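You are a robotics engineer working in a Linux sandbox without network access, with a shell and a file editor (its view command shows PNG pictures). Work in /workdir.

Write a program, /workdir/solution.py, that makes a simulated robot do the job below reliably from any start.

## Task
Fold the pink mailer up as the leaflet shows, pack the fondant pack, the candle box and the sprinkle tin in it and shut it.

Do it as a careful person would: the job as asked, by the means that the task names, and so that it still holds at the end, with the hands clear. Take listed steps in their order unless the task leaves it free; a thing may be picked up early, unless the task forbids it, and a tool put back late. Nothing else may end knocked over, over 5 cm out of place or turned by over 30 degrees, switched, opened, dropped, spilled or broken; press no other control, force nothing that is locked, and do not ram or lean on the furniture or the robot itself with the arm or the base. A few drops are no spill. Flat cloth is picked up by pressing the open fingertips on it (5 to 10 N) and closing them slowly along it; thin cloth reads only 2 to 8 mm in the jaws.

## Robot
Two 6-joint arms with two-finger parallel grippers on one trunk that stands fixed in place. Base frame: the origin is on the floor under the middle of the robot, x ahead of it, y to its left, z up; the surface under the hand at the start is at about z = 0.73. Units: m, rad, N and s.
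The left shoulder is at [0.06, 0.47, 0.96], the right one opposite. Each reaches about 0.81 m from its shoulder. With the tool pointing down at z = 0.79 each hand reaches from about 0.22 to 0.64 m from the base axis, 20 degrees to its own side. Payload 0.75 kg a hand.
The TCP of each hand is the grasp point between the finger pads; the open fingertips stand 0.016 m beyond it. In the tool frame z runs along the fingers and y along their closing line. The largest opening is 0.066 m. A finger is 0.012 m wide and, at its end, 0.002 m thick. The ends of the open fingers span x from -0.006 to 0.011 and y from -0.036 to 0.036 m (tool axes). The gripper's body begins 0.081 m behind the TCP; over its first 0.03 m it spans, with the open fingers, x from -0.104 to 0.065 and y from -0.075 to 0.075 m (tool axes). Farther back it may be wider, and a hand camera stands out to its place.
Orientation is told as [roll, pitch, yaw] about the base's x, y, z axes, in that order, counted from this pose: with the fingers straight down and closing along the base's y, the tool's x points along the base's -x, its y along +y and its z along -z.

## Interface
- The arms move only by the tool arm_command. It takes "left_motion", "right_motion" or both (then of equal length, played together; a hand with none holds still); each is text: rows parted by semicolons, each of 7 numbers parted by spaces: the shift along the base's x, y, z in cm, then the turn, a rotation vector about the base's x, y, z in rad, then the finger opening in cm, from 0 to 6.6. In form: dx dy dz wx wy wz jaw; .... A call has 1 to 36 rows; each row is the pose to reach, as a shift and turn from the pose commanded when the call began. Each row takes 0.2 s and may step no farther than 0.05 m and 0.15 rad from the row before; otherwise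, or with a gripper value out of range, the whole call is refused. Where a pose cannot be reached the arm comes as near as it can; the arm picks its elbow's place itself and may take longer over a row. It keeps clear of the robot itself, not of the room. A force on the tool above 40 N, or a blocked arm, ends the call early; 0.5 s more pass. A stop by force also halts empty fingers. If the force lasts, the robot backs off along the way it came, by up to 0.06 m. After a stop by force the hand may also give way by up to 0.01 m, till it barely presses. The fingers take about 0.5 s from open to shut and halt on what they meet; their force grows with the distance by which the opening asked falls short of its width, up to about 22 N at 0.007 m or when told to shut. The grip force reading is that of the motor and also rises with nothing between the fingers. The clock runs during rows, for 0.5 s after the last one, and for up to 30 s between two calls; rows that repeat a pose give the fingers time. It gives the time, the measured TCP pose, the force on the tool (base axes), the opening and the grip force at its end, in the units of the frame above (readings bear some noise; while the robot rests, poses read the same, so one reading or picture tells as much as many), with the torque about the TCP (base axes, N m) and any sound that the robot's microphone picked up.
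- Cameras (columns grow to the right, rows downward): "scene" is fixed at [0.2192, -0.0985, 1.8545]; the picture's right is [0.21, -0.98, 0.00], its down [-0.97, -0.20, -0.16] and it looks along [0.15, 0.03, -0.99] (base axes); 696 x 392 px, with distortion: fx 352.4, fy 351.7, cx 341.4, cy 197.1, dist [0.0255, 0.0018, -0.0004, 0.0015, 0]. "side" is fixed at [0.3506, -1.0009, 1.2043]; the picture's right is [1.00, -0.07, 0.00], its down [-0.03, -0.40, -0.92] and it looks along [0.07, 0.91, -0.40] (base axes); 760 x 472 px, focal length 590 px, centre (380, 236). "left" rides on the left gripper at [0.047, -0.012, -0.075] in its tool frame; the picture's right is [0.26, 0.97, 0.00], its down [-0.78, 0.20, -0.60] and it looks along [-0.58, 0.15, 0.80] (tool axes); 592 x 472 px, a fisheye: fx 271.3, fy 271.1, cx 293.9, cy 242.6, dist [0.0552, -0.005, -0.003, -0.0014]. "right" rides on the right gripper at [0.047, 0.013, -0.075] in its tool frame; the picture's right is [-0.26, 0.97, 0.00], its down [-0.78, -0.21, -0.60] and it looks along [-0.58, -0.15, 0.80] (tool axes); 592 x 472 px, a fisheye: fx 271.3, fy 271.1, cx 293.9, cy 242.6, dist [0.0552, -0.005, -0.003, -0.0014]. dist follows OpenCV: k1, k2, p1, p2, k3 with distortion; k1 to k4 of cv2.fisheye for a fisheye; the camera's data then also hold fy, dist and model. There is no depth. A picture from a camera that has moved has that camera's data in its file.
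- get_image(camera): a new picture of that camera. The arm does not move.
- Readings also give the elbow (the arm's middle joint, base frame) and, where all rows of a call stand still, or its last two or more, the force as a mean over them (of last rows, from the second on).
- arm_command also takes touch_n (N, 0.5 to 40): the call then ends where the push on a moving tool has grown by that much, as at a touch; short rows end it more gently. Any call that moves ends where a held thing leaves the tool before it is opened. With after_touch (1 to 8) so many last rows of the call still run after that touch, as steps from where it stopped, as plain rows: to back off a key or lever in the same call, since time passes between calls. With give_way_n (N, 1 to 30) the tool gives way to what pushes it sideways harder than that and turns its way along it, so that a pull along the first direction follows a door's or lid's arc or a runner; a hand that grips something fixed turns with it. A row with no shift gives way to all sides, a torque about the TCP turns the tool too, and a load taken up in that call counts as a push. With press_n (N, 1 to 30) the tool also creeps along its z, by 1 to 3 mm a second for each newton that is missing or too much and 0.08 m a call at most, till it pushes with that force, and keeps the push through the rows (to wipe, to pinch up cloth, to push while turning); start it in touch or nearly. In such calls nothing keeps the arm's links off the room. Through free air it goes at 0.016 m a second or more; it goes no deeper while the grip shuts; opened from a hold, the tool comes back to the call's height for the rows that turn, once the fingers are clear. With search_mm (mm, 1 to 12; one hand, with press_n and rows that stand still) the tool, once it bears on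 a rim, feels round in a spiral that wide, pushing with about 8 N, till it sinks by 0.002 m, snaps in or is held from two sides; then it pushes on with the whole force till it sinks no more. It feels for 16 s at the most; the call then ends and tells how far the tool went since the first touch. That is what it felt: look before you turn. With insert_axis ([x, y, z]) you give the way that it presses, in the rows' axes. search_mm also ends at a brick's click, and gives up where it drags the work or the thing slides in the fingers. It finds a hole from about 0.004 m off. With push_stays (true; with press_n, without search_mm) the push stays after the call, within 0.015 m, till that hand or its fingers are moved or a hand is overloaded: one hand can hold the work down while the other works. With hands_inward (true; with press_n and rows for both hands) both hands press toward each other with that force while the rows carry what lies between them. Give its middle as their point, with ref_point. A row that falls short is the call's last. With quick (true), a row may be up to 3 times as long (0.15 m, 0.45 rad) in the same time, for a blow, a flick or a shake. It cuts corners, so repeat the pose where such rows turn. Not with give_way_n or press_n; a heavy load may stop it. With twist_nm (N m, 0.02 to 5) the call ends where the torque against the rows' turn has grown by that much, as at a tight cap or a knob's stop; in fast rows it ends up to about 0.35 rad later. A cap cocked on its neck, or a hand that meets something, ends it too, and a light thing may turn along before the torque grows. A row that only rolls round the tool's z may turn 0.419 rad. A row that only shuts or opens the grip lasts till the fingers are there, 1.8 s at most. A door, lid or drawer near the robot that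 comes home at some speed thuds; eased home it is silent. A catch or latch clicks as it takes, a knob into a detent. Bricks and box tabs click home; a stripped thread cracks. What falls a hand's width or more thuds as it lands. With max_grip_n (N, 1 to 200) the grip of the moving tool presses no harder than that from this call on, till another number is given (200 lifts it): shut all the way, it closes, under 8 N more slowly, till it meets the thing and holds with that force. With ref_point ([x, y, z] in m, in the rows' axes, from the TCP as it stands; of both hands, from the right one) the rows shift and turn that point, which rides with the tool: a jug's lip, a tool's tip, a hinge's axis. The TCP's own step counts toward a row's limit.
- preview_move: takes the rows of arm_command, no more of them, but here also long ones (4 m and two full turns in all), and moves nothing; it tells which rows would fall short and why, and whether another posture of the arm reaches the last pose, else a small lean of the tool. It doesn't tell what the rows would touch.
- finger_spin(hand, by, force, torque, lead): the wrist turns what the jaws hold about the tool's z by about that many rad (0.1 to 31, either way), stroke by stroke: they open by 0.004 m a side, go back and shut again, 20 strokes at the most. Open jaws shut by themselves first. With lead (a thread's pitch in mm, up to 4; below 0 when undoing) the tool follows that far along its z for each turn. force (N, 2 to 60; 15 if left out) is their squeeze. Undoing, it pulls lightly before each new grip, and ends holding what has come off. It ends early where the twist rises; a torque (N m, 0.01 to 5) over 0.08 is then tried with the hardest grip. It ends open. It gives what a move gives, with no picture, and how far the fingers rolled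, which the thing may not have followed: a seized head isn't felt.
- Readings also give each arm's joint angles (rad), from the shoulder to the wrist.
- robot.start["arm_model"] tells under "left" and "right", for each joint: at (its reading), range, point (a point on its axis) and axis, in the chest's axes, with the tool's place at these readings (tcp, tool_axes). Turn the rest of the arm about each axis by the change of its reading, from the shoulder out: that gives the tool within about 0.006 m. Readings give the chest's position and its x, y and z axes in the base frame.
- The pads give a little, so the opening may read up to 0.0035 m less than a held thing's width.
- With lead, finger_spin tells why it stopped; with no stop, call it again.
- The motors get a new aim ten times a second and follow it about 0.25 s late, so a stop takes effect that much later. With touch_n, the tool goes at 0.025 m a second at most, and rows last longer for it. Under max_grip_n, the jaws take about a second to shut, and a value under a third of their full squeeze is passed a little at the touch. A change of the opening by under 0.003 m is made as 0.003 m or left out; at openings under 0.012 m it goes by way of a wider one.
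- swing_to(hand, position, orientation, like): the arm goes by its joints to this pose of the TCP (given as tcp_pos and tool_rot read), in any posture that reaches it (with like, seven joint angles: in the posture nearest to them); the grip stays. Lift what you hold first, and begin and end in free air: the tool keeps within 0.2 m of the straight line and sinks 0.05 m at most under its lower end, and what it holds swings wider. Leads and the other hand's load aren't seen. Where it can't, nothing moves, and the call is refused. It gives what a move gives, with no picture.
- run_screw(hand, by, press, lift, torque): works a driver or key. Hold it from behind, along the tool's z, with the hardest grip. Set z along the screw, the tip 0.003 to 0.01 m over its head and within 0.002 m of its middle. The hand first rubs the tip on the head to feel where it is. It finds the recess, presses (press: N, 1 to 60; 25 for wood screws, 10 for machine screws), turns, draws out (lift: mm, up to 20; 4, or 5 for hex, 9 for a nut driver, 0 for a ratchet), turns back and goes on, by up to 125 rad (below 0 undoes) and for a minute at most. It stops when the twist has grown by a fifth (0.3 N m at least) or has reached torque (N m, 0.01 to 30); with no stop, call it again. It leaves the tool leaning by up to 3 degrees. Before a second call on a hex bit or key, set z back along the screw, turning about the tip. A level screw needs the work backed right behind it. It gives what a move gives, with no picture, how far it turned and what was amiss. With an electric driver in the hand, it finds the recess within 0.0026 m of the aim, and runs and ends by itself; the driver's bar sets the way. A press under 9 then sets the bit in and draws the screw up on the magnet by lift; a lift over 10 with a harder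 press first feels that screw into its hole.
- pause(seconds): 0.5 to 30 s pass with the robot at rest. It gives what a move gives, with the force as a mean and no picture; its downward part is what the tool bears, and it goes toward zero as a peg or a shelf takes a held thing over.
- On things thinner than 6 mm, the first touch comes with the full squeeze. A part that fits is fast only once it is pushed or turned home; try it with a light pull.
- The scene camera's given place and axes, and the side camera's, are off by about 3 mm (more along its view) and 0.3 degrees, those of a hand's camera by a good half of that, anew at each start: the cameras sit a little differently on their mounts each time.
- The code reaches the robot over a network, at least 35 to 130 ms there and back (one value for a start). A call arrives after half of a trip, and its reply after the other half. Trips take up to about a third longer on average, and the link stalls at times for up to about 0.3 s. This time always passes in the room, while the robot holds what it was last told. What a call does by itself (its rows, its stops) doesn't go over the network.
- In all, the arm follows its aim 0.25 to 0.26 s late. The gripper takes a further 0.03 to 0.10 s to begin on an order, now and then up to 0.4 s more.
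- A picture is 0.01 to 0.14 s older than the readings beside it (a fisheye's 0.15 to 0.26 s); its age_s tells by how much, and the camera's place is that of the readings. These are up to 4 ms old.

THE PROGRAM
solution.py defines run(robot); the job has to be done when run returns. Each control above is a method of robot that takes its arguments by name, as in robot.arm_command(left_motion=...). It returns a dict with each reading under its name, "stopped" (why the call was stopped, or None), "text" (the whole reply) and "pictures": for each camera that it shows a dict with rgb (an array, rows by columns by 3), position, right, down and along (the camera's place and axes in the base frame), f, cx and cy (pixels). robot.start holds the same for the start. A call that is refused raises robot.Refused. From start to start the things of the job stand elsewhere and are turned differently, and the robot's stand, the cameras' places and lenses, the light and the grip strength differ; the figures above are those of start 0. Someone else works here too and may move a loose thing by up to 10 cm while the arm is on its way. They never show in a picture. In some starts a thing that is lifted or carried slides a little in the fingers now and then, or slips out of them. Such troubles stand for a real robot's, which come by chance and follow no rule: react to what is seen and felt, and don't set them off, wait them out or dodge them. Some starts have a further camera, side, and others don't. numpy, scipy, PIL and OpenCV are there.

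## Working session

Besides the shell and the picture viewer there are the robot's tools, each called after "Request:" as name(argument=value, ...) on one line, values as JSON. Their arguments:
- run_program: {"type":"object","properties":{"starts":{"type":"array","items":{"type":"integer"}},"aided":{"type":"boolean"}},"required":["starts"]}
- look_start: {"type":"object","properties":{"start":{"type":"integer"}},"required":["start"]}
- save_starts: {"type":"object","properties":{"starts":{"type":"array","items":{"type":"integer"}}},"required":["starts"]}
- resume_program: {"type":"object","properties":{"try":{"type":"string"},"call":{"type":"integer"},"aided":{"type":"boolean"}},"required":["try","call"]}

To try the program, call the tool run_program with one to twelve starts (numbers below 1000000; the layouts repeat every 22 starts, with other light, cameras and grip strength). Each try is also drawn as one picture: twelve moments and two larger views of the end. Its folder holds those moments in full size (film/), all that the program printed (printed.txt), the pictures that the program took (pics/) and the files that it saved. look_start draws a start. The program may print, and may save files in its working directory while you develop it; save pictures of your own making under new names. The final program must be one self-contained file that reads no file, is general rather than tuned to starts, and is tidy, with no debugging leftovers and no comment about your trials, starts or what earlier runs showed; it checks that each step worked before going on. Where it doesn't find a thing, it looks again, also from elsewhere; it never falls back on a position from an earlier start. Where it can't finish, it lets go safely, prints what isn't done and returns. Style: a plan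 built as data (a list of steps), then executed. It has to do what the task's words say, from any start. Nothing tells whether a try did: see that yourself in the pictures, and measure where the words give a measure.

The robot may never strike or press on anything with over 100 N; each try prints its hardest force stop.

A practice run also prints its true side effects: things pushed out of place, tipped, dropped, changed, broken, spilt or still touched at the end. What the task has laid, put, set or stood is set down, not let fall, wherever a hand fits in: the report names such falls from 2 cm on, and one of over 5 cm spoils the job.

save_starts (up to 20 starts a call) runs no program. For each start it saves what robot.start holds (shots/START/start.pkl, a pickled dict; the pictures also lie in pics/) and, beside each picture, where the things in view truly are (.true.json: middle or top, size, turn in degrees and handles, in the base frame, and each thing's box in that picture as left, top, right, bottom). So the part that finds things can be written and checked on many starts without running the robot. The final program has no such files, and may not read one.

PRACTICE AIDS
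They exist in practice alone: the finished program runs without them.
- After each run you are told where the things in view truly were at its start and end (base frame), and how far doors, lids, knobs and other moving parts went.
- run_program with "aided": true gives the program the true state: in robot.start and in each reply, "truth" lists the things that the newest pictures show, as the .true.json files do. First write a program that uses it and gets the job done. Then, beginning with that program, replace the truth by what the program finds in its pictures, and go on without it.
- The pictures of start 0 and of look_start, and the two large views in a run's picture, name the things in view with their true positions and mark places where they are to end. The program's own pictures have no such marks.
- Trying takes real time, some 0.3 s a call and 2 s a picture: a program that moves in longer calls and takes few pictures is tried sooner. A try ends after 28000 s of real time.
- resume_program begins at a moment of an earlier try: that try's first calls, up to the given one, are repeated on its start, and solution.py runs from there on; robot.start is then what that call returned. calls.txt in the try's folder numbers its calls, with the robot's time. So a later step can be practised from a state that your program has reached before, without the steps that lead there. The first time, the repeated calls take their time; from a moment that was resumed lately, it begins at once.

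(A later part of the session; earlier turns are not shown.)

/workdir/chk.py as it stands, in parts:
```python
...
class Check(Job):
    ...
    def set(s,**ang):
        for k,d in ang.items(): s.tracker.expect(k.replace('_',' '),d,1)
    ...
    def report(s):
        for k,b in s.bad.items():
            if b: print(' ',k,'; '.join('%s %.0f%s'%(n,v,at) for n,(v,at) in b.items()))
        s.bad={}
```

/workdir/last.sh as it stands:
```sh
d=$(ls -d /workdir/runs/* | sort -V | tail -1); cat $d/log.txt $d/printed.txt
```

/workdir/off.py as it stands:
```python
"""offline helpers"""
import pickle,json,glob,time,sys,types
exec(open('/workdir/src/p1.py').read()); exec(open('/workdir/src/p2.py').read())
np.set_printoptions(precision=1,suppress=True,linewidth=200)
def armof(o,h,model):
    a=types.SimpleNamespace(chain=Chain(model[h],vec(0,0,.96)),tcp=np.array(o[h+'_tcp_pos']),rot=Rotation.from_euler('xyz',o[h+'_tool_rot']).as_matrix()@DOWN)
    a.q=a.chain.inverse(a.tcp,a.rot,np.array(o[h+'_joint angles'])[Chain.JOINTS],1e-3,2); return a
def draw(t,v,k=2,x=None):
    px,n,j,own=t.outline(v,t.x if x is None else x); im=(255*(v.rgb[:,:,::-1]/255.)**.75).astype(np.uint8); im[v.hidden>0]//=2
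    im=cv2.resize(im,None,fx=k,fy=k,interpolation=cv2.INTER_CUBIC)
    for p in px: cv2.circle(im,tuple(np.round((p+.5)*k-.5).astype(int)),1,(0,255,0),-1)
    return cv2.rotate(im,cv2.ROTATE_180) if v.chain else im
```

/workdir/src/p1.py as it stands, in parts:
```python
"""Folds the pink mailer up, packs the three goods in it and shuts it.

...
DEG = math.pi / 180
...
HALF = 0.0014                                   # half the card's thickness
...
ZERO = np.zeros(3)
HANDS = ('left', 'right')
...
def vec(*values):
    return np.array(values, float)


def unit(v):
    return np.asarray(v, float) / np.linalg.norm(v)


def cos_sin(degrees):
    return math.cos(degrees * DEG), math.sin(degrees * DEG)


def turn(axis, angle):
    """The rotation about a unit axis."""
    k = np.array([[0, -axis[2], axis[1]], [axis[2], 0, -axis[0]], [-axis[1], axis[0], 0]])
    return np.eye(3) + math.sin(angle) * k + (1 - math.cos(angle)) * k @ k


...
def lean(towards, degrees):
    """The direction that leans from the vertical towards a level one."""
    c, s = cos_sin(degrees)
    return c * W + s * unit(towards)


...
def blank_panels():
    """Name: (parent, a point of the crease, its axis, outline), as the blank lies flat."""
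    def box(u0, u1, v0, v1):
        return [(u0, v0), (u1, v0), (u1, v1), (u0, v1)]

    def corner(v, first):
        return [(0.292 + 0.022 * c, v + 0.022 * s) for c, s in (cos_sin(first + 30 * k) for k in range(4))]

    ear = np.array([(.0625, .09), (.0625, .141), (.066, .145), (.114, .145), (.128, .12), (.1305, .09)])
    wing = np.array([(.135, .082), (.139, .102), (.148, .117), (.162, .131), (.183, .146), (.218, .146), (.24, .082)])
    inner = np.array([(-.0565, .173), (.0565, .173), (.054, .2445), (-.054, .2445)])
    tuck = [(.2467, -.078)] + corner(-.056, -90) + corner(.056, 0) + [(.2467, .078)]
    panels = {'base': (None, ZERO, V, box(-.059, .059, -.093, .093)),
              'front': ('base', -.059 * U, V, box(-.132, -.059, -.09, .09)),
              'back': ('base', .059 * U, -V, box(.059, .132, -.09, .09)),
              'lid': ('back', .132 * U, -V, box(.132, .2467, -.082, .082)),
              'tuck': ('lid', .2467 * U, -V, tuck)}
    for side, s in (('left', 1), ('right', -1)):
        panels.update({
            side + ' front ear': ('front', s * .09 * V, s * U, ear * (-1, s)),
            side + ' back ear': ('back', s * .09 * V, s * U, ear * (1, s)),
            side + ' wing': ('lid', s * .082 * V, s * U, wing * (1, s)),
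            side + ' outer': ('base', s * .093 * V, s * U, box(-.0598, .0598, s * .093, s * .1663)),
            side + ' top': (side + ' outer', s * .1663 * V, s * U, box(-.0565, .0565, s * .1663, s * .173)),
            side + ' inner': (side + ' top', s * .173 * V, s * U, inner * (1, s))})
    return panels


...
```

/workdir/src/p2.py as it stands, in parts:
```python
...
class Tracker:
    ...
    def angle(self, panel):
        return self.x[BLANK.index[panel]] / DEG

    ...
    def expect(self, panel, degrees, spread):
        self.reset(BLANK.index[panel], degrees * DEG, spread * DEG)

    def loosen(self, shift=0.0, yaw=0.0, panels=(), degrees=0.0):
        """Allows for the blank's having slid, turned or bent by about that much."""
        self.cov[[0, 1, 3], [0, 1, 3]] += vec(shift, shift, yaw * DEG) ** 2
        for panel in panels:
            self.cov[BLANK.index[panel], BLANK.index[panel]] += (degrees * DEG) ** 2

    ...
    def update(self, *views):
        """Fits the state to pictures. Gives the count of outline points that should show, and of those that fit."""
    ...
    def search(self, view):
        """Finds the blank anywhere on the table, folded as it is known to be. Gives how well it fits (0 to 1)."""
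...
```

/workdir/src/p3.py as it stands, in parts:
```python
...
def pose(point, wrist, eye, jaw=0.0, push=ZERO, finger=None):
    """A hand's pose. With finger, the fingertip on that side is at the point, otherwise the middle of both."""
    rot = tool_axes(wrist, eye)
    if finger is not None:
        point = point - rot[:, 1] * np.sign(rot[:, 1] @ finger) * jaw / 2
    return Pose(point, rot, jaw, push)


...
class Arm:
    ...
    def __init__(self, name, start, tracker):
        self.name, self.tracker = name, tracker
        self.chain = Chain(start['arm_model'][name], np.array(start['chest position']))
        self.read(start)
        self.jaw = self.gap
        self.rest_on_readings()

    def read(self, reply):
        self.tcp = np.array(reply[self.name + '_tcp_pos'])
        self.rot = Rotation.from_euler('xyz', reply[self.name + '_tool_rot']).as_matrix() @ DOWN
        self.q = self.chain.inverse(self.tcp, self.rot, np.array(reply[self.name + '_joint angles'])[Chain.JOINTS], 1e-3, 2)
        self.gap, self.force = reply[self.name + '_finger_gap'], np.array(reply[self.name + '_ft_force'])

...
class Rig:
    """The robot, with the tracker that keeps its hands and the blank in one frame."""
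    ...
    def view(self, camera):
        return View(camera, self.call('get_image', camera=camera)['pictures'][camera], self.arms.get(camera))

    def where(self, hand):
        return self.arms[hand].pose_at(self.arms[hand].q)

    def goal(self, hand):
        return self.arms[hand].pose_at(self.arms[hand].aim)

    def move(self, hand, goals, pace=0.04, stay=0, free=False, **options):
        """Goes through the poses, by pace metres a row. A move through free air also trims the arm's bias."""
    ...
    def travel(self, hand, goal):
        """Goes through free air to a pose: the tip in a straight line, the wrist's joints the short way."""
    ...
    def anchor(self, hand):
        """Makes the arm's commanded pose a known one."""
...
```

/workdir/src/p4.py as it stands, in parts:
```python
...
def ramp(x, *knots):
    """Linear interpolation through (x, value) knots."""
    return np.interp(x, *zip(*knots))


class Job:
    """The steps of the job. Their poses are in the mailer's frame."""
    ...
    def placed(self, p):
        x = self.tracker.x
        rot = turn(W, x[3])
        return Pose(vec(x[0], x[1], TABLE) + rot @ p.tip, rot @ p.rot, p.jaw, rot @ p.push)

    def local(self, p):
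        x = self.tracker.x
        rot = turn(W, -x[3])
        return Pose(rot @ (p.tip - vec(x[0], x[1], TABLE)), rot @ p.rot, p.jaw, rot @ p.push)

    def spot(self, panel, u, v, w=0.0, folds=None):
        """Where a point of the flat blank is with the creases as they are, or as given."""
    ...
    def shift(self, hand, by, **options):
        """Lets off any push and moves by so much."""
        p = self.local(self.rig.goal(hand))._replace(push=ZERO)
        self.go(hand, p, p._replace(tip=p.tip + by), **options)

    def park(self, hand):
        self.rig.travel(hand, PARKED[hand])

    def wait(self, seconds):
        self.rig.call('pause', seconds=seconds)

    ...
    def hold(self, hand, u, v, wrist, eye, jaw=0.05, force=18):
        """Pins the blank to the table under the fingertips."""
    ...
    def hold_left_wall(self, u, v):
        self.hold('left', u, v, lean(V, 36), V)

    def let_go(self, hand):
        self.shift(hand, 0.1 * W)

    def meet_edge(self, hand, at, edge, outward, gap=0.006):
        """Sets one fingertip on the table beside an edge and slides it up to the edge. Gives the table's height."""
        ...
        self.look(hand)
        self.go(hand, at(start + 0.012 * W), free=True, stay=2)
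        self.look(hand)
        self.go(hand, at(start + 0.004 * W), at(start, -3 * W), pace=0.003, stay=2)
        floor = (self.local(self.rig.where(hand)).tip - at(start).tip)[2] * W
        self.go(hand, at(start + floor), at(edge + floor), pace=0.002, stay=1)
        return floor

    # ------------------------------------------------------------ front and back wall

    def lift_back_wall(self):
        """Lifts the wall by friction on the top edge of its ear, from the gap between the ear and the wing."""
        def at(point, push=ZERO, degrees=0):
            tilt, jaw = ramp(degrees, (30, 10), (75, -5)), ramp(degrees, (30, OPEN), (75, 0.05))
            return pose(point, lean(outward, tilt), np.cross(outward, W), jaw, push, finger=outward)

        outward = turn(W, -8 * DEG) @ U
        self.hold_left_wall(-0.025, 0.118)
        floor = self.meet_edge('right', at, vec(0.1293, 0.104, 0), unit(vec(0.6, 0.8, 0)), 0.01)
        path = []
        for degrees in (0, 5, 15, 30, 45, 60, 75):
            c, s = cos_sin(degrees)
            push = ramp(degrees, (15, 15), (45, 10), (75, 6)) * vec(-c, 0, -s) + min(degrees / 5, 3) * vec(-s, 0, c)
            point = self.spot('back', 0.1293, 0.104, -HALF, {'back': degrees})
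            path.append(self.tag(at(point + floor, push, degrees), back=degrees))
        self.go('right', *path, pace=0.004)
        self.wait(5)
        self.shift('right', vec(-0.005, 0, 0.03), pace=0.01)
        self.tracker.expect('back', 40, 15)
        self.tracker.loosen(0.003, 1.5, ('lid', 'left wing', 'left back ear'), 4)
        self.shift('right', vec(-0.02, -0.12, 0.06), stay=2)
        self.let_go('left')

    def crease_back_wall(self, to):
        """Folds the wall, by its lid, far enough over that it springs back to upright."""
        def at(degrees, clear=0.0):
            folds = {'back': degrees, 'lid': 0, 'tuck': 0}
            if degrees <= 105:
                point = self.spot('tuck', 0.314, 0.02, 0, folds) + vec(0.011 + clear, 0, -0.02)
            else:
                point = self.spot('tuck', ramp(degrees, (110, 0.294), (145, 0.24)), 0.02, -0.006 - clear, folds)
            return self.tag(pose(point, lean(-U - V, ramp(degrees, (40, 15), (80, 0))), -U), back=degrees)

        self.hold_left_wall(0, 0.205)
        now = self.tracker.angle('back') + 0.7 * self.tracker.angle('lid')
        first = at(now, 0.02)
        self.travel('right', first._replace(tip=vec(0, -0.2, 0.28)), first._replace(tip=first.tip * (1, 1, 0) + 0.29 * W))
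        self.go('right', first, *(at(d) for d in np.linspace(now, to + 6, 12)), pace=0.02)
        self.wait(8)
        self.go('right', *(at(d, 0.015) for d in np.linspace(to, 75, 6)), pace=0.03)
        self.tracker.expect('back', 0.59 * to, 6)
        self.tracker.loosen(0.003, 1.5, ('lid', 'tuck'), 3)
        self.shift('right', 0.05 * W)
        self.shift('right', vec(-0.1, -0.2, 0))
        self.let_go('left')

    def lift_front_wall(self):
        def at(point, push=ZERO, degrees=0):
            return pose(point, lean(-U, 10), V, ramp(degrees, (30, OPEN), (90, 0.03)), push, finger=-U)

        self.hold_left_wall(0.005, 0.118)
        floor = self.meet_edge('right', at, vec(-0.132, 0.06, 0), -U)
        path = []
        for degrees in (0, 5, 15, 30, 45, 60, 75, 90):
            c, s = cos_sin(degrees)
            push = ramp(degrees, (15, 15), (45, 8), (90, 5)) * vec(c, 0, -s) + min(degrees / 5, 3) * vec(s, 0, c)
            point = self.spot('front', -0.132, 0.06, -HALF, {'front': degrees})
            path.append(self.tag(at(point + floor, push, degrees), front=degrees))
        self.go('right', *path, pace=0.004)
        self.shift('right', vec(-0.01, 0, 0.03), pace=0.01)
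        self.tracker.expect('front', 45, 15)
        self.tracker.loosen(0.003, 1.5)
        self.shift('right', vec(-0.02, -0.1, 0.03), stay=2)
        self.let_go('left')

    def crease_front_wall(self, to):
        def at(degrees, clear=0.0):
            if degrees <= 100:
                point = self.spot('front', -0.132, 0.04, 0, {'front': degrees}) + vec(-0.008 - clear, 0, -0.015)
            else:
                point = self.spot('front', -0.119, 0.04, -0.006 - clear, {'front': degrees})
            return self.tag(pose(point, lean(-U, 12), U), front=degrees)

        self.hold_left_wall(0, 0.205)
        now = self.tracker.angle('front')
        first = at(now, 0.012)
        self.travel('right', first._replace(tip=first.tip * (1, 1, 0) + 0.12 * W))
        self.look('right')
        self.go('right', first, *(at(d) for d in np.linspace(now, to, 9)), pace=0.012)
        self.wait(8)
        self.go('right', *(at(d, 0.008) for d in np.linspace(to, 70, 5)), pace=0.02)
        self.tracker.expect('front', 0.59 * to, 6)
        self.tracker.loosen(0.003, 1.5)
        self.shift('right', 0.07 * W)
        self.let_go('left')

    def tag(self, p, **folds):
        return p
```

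```bash
cd /workdir
cat > src/dev.py <<'EOF'


# ---------------------------------------------------------------- dev harness
import pickle, os, traceback
np.set_printoptions(precision=1, suppress=True, linewidth=200)
LOG = open('log.txt', 'w')
def log(*a): print(*a, file=LOG, flush=True)
TRUE = {'front': 'front wall', 'back': 'back wall', 'lid': 'lid', 'tuck': 'tuck flap'}
for _s in HANDS: TRUE.update({_s + ' front ear': _s + ' front ear', _s + ' back ear': _s + ' back ear', _s + ' wing': _s + ' lid wing', _s + ' outer': _s + ' outer wall', _s + ' top': _s + ' wall top', _s + ' inner': _s + ' inner wall'})
def short(n): return ''.join(w[0] for w in n.split()) if ' ' in n else n
class DevRig(Rig):
    n = 0; verbose = True
    def call(s, control, **a):
        r = Rig.call(s, control, **a); s.n += 1; s.time = r.get('time_s', 0)
        if control == 'get_image':
            for t in r.get('truth', []): s.T[t['name'].replace('pink mailer ', '')] = t; s.fresh.add(t['name'].replace('pink mailer ', ''))
        for l in r.get('text', '').split('\n'):
            if 'ound' in l and 'none' not in l.lower(): log('   SOUND', l)
        return r
    def view(s, camera):
        v = Rig.view(s, camera); arm = s.arms.get(camera); s.nv = getattr(s, 'nv', 0) + 1
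        s.saved.append(dict(n=s.n, camera=camera, picture=v.picture, arm=arm and dict(q=arm.q, tcp=arm.tcp, rot=arm.rot), x=s.tracker.x.copy(), cov=s.tracker.cov.copy(), T=dict(s.T)))
        return v
class Dev(Job):
    def __init__(s, robot, state=None):
        st = dict(robot.start)
        if state:
            S = pickle.load(open('/workdir/runs/' + state, 'rb')); robot.start['arm_model'] = S['model']; robot.start.setdefault('chest position', S['chest'])
            for k, v in S['read'].items(): robot.start.setdefault(k, v)
        Job.__init__(s, robot); r = s.rig; r.__class__ = DevRig; r.T = {}; r.fresh = set(); r.saved = []; s.start = robot.start
        if state:
            s.tracker.x[:], s.tracker.cov = S['x'], S['cov']; r.n = S['n']; r.T = S['T']; s.__dict__.update(S['job'])
            for h in HANDS: r.arms[h].__dict__.update(S['arms'][h])
    def mark(s, name):
        r = s.rig
        pickle.dump(dict(model=s.start['arm_model'], chest=s.start['chest position'], read={k: v for k, v in s.start.items() if k.startswith(('left_', 'right_'))}, x=s.tracker.x, cov=s.tracker.cov, n=r.n, T=r.T,
                         job={k: v for k, v in s.__dict__.items() if k not in ('rig', 'tracker', 'start')},
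                         arms={h: {k: v for k, v in a.__dict__.items() if k not in ('tracker', 'chain')} for h, a in r.arms.items()}), open('s%d.pkl' % r.n, 'wb'))
        log('== MARK', name, 'call', r.n, 't=%.0f' % getattr(r, 'time', 0))
    def truth(s, pics=('side',), adopt=False, tag=''):
        r = s.rig; r.fresh = set()
        for c in pics: r.call('get_image', camera=c)
        m = r.T.get('pink mailer')
        if not m: return
        ang = {n: r.T[t]['now'] for n, t in TRUE.items() if t in r.fresh}
        log('   TRUE' + tag, '(%.3f %.3f %d)' % (*m['centre'][:2], m['yaw'] + 90), 'tilt %d' % m['tilt'] if m['tilt'] else '', ' '.join('%s=%.0f' % (short(n), d) for n, d in ang.items() if abs(d) > 1.5))
        if adopt:
            for n, d in ang.items(): s.tracker.expect(n, d, 1.0)
    def look(s, *cameras):
        s.rig.fresh = set(); shown, ok = Job.look(s, *cameras); r = s.rig; m = r.T.get('pink mailer'); x = s.tracker.x; e = ''
        if m:
            d = np.r_[(x[:2] - m['centre'][:2]) * 1000, x[3] / DEG - m['yaw'] - 90]
            e = (str(d) if abs(d).max() > 5 else '') + ' ' + ' '.join('%s %.0f/%.0f' % (short(n), s.tracker.angle(n), r.T[t]['now']) for n, t in TRUE.items() if t in r.fresh and abs(s.tracker.angle(n) - r.T[t]['now']) > 2.5)
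        if e.strip() or ok.sum() < .75 * shown.sum() or ok.sum() < 40: log('   look', '+'.join(cameras), '%d/%d' % (ok.sum(), shown.sum()), e)
        return shown, ok
    def go(s, hand, *poses, **o):
        t = Job.go(s, hand, *poses, **o)
        if s.rig.verbose and (np.any(poses[-1].push) or o.get('pace', 1) < .015): s.show(hand)
        return t
    def show(s, hand):
        w, g = s.local(s.rig.where(hand)), s.local(s.rig.goal(hand)); a = s.rig.arms[hand]
        log('   ', hand[0], (w.tip * 1000).round(0), 'err', (w.tip - g.tip) * 1000, 'F', (turn(W, -s.tracker.x[3]) @ a.force).round(0), 'gap %.0f' % (a.gap * 1000))
    def begin(s):
        for h in ('right', 'left'): s.rig.anchor(h)
        for h in HANDS: s.park(h)
        v = s.rig.view('scene'); q = s.tracker.search(v); s.tracker.update(v); s.look('left', 'right')
def run(robot):
    j = Dev(robot, STATE)
    try: script(j)
    except Failed as e: log('FAILED', e, traceback.format_exc().split('\n')[-6:-2:2])
    finally: pickle.dump(j.rig.saved, open('views.pkl', 'wb'))
EOF
cat > build.sh <<'EOF'
cd /workdir; cat src/p1.py src/p2.py src/p3.py src/p4.py src/dev.py e.py > solution.py; python3 -m py_compile solution.py
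EOF
python3 - <<'EOF'
import re
s=open('/workdir/src/p4.py').read()
s=s.replace("""    # ------------------------------------------------------------ front and back wall
""","""    def slide(self, grip, *places, force=12):
        \"\"\"Drags the blank under the right hand's fingertips through places (x, y, yaw).\"\"\"
        self.hold('right', *grip, force=force)
        held, x, path = self.local(self.rig.goal('right')), self.tracker.x, []
        for place in places:
            start, change = x[[0, 1, 3]], place - x[[0, 1, 3]]
            for f in np.linspace(0, 1, 7):
                x[[0, 1, 3]] = start + f * change
                p = self.placed(held)
                path.append(p._replace(push=p.push + 0.3 * force * unit(vec(*change[:2], 1e-3))))
        self.rig.move('right', path, pace=0.012, stay=1)
        self.let_go('right')
        self.tracker.search(self.rig.view('scene'))
        self.look('scene', 'right')

    # ------------------------------------------------------------ front and back wall
""")
s=s.replace("""        self.hold('left', u, v, lean(V, 36), V)
""","""        towards = turn(W, 12 * DEG) @ V
        self.hold('left', u, v, lean(towards, 38), towards)
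""")
s=s.replace("self.hold_left_wall(-0.025, 0.118)","self.hold_left_wall(-0.048, 0.118)")
s=s.replace("""        self.travel('right', first._replace(tip=vec(0, -0.2, 0.28)), first._replace(tip=first.tip * (1, 1, 0) + 0.29 * W))
""","""        self.travel('right', first._replace(tip=vec(0.05, -0.2, first.tip[2] + 0.06)), first._replace(tip=first.tip + 0.05 * W))
""")
s=s.replace("lean(-U - V, ramp(degrees, (40, 15), (80, 0)))","lean(-U - V, ramp(degrees, (40, 20), (80, 0)))")
a=s.index("    def lift_front_wall"); b=s.index("    def crease_front_wall")
s=s[:a]+'''    def lift_front_wall(self):
        def at(point, push=ZERO):
            return pose(point, lean(towards, 33), np.cross(W, towards), 0.02, push, finger=towards)

        towards = unit(V - 0.8 * U)
        self.hold('right', 0.0, 0.03, lean(-V, 36), -V)
        floor = self.meet_edge('left', at, vec(-0.136, 0.075, 0), -U)
        path = []
        for degrees in (0, 5, 15, 30, 45, 60, 75):
            c, s = cos_sin(degrees)
            push = ramp(degrees, (15, 15), (45, 8), (90, 5)) * vec(c, 0, -s) + min(degrees / 5, 3) * vec(s, 0, c)
            point = self.spot('front', -0.132, 0.075, -HALF, {'front': degrees}) - 0.004 * U
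            path.append(self.tag(at(point + floor, push), front=degrees))
        self.go('left', *path, pace=0.004)
        self.wait(5)
        self.shift('left', vec(-0.01, 0.01, 0.03), pace=0.01)
        self.tracker.expect('front', 42, 15)
        self.tracker.loosen(0.003, 1.5)
        self.shift('left', vec(0, 0.1, 0.03), stay=2)
        self.let_go('right')

'''+s[b:]
open('/workdir/src/p4.py','w').write(s)
EOF
cat > c1.py <<'EOF'
from chk import *
for c in ((.35,-.265,0),(.34,-.305,0)):
    j=Check(*c); print(c)
    try: j.lift_back_wall(); j.crease_back_wall(144); j.tracker.x[0]=.385; j.lift_front_wall(); j.crease_front_wall(144)
    except Failed as e: print(e)
    j.report()
EOF
python3 c1.py
```

```text
(0.35, -0.265, 0)
  lift_back_wall:130 r left wing/tip -1 @60; hands rail-d405 2 @75; lid/finger 4 @60; lid/rail -1 @75; tuck/rail -0 @75; left wing/finger -1 @75
  lift_back_wall:132 r hands rail-d405 1; lid/rail -1; tuck/rail -1; left back ear/tip -1; left wing/finger -1; lid/finger 5
  lift_back_wall:135 r hands rail-d405 1
  crease_back_wall:152 r tuck/finger 1 @40
  hold:74 r tuck/rail -1; lid/rail -1; right wing/rail 3
  hold:76 r lid/rail -1; tuck/rail -1
  hold:77 r back/rail -0; lid/rail -1
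  meet_edge:89 l plate-finger 12
  meet_edge:91 l plate-rail 0; LIMIT1 3; plate-finger 0; REACH -585
  meet_edge:93 l REACH -586; LIMIT1 2; plate-finger 0
  meet_edge:95 l REACH -587; LIMIT1 1; plate-finger 0; plate-rail 0
  lift_front_wall:174 l REACH -600 @75; LIMIT1 1 @0; plate-rail 0 @0
  lift_front_wall:176 l REACH -600; LIMIT1 2; front/tip 0
  lift_front_wall:179 l REACH -589
  lift_front_wall:180 r back/rail -0; lid/rail -1; tuck/rail -1
  crease_front_wall:193 r lid/rail 3; tuck/rail 4
  crease_front_wall:195 r plate-d405 5 @42
(0.34, -0.305, 0)
the left arm cannot reach [ 0.25 -0.24  0.81]
  hold:77 l LIMIT1 5
  lift_back_wall:130 r left wing/tip -1 @60; hands rail-d405 2 @75; lid/finger 4 @60; lid/rail -1 @75; tuck/rail -0 @75; left wing/finger -1 @75
  lift_back_wall:132 r hands rail-d405 1; lid/rail -1; tuck/rail -1; left back ear/tip -1; left wing/finger -1; lid/finger 5
  lift_back_wall:135 r hands rail-d405 1
  lift_back_wall:136 l LIMIT1 5
  crease_back_wall:152 r tuck/finger 1 @40
  hold:74 r tuck/rail -1; lid/rail -1; right wing/rail 1
  hold:76 r lid/rail -1; tuck/rail -1
  hold:77 r back/rail -0; lid/rail -1
```

```bash
cd /workdir && ls && wc -l src/*.py
```

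```text
an1.py
an2.py
an3.py
build.sh
build0.sh
build1.sh
c1.py
camlib.py
chk.py
crop.py
e.py
fit0.py
kin.py
last.sh
lay.py
lib0.py
lib1.py
lib2.py
log.txt
mock.py
model.py
mont.py
off.py
pics
rec.pkl
runs
shots
solution.py
src
start0
t1.py
top.py
v
   71 src/dev.py
  223 src/p1.py
  183 src/p2.py
  142 src/p3.py
  204 src/p4.py
  823 total
```

```bash
cd /workdir && cat src/p1.py
```

```text
"""Folds the pink mailer up, packs the three goods in it and shuts it.

Places on the mailer are given in its own frame: u towards the lid, v to its left, w up from the table.
"""
import math
from collections import namedtuple

import cv2
import numpy as np
from scipy.ndimage import map_coordinates
from scipy.spatial.transform import Rotation

DEG = math.pi / 180
TABLE = 0.730
HALF = 0.0014                                   # half the card's thickness
OPEN = 0.066
TIP = np.array([0.0037, 0, 0.016])              # midway between the fingertips, in the tool frame
DOWN = np.diag([-1.0, 1, -1])
U, V, W = np.eye(3)
ZERO = np.zeros(3)
HANDS = ('left', 'right')


class Failed(Exception):
    """A step could not be brought about."""


# ---------------------------------------------------------------- geometry

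def vec(*values):
    return np.array(values, float)


def unit(v):
    return np.asarray(v, float) / np.linalg.norm(v)


def cos_sin(degrees):
    return math.cos(degrees * DEG), math.sin(degrees * DEG)


def turn(axis, angle):
    """The rotation about a unit axis."""
    k = np.array([[0, -axis[2], axis[1]], [axis[2], 0, -axis[0]], [-axis[1], axis[0], 0]])
    return np.eye(3) + math.sin(angle) * k + (1 - math.cos(angle)) * k @ k


def from_rotvec(v):
    return Rotation.from_rotvec(v).as_matrix()


def to_rotvec(rot):
    return Rotation.from_matrix(rot).as_rotvec()


def nearest_rotation(columns):
    a, _, b = np.linalg.svd(np.array(columns, float).T)
    return a @ b


def lean(towards, degrees):
    """The direction that leans from the vertical towards a level one."""
    c, s = cos_sin(degrees)
    return c * W + s * unit(towards)


def tool_axes(wrist, eye):
    """The tool's orientation with the wrist, and the camera, to these sides of the fingertips."""
    z = -unit(wrist)
    x = unit(eye - z * (eye @ z))
    return np.c_[x, np.cross(z, x), z]


# ---------------------------------------------------------------- the blank

def blank_panels():
    """Name: (parent, a point of the crease, its axis, outline), as the blank lies flat."""
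    def box(u0, u1, v0, v1):
        return [(u0, v0), (u1, v0), (u1, v1), (u0, v1)]

    def corner(v, first):
        return [(0.292 + 0.022 * c, v + 0.022 * s) for c, s in (cos_sin(first + 30 * k) for k in range(4))]

    ear = np.array([(.0625, .09), (.0625, .141), (.066, .145), (.114, .145), (.128, .12), (.1305, .09)])
    wing = np.array([(.135, .082), (.139, .102), (.148, .117), (.162, .131), (.183, .146), (.218, .146), (.24, .082)])
    inner = np.array([(-.0565, .173), (.0565, .173), (.054, .2445), (-.054, .2445)])
    tuck = [(.2467, -.078)] + corner(-.056, -90) + corner(.056, 0) + [(.2467, .078)]
    panels = {'base': (None, ZERO, V, box(-.059, .059, -.093, .093)),
              'front': ('base', -.059 * U, V, box(-.132, -.059, -.09, .09)),
              'back': ('base', .059 * U, -V, box(.059, .132, -.09, .09)),
              'lid': ('back', .132 * U, -V, box(.132, .2467, -.082, .082)),
              'tuck': ('lid', .2467 * U, -V, tuck)}
    for side, s in (('left', 1), ('right', -1)):
        panels.update({
            side + ' front ear': ('front', s * .09 * V, s * U, ear * (-1, s)),
            side + ' back ear': ('back', s * .09 * V, s * U, ear * (1, s)),
            side + ' wing': ('lid', s * .082 * V, s * U, wing * (1, s)),
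            side + ' outer': ('base', s * .093 * V, s * U, box(-.0598, .0598, s * .093, s * .1663)),
            side + ' top': (side + ' outer', s * .1663 * V, s * U, box(-.0565, .0565, s * .1663, s * .173)),
            side + ' inner': (side + ' top', s * .173 * V, s * U, inner * (1, s))})
    return panels


class Blank:
    """The blank as jointed slabs. Its state is x, y, z, yaw, pitch, roll and the angle of each crease."""

    def __init__(self):
        self.panels = blank_panels()
        self.names = list(self.panels)
        self.index = {name: 5 + k for k, name in enumerate(self.names) if k}
        self.size = 5 + len(self.names)
        self.moved_by = np.zeros((len(self.names), self.size))
        self.planes = np.tile([0, 0, 1, HALF], (len(self.names), 12, 1))
        self.planes[:, 1, 2] = -1
        self.plane_is_cut = np.zeros((len(self.names), 12), bool)
        samples = []
        for k, (name, (parent, _, _, outline)) in enumerate(self.panels.items()):
            self.moved_by[k, :6] = 1
            if parent:
                self.moved_by[k] = self.moved_by[self.names.index(parent)]
                self.moved_by[k, 5 + k] = 1
            creases = [(p, axis) for n, (owner, p, axis, _) in self.panels.items() if owner and name in (n, owner)]
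            corners = np.c_[np.array(outline), np.zeros(len(outline))]
            for e, (a, b) in enumerate(zip(corners, np.roll(corners, -1, 0))):
                out = np.cross(unit(b - a), W)
                out *= np.sign(out @ (a - corners.mean(0)))
                cut = all(np.linalg.norm(np.cross((a + b) / 2 - p, axis)) > 1e-4 for p, axis in creases)
                self.planes[k, 2 + e] = *out, out @ a
                self.plane_is_cut[k, 2 + e] = cut
                count = max(1, int(np.linalg.norm(b - a) / 0.004))
                for point in a + (b - a) * (np.arange(count)[:, None] + 0.5) / count:
                    if not (point[0] < -.13 and abs(point[1]) < .012):      # the thumb notch
                        samples.append((k, point, out))
        self.owner, self.points, self.outward = (np.array(column) for column in zip(*samples))

    def place(self, x):
        """Each panel's rotation and shift, and the twist (axis, shift at the origin) of each state variable."""
        rot, origin = np.eye(3), x[:3]
        twists = [np.r_[ZERO, axis] for axis in np.eye(3)]
        for axis, angle in zip((W, V, U), x[3:6]):
            twists.append(np.r_[rot @ axis, np.cross(origin, rot @ axis)])
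            rot = rot @ turn(axis, angle)
        rots, shifts = [rot], [origin]
        for name in self.names[1:]:
            parent, point, axis, _ = self.panels[name]
            rot, shift = rots[self.names.index(parent)], shifts[self.names.index(parent)]
            fold = turn(axis, x[self.index[name]])
            twists.append(np.r_[rot @ axis, np.cross(rot @ point + shift, rot @ axis)])
            rots.append(rot @ fold)
            shifts.append(shift + rot @ (point - fold @ point))
        return np.array(rots), np.array(shifts), np.array(twists)

    def cast(self, rots, shifts, origin, rays):
        """How far each ray goes till it meets the card, and whether it meets a pink face there."""
        depth, pink = np.full(len(rays), np.inf), np.zeros(len(rays), bool)
        for planes, is_cut, rot, shift in zip(self.planes, self.plane_is_cut, rots, shifts):
            slope = rays @ (rot @ planes[:, :3].T) + 1e-12
            reach = (planes[:, 3] - planes[:, :3] @ ((origin - shift) @ rot)) / slope
            entries = np.where(slope < 0, reach, -np.inf)
            entry = entries.max(1)
            hit = (entry > 0) & (entry < np.where(slope > 0, reach, np.inf).min(1)) & (entry < depth)
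            depth[hit], pink[hit] = entry[hit], ~is_cut[entries[hit].argmax(1)]
        return depth, pink


BLANK = Blank()


# ---------------------------------------------------------------- the arms

class Chain:
    """The kinematics of one arm."""
    JOINTS = [0, 1, 3, 4, 5, 6]

    def __init__(self, model, chest):
        self.home, self.points, self.axes, self.limits = (
            np.array(model[key], float)[self.JOINTS] for key in ('at', 'point', 'axis', 'range'))
        self.points += chest
        self.axes /= np.linalg.norm(self.axes, axis=1)[:, None]
        self.tcp, self.rot = np.array(model['tcp']) + chest, nearest_rotation(model['tool_axes'])

    def joints(self, q):
        """The TCP, the tool's axes, and each joint's point and axis."""
        rot, shift, points, axes = np.eye(3), ZERO, [], []
        for point, axis, angle in zip(self.points, self.axes, q - self.home):
            points.append(rot @ point + shift)
            axes.append(rot @ axis)
            step = turn(axis, angle)
            rot, shift = rot @ step, shift + rot @ (point - step @ point)
        return rot @ self.tcp + shift, rot @ self.rot, np.array(points), np.array(axes)

    def forward(self, q):
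        return self.joints(q)[:2]

    def jacobian(self, q):
        tcp, rot, points, axes = self.joints(q)
        return tcp, rot, np.vstack([np.cross(axes, tcp - points).T, axes.T])

    def inverse(self, tcp, rot, q, damping=1e-5, steps=40):
        q = np.array(q, float)
        for _ in range(steps):
            now, rot_now, jac = self.jacobian(q)
            error = np.r_[tcp - now, to_rotvec(rot @ rot_now.T)]
            if np.abs(error).max() < 1e-5:
                break
            step = jac.T @ np.linalg.solve(jac @ jac.T + damping * np.eye(6), error)
            q += step * min(1, 0.4 / np.abs(step).max())
        return q

    def posture(self, tcp, rot):
        """Joint angles for a pose, elbow up and wrist bent forward; None if it is out of reach."""
        wrist = tcp - 0.2 * rot[:, 2] - self.points[1]
        ahead = self.points[4] - self.points[1]
        waist = self.home[0] + math.atan2(wrist[1], wrist[0]) - math.atan2(ahead[1], ahead[0])
        for roll in (0, 2, -2):
            q = self.inverse(tcp, rot, [waist, 0.4, 1.3, 0, 1.3, waist + roll], 1e-4, 80)
            if q[4] < 0:
                q[3:] = q[3] + math.pi, -q[4], q[5] + math.pi
            q = self.inverse(tcp, rot, (q + math.pi) % (2 * math.pi) - math.pi)
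            within = np.all(q > self.limits[:, 0]) and np.all(q < self.limits[:, 1])
            if within and np.linalg.norm(self.forward(q)[0] - tcp) < 1e-3:
                return q
        return None
```

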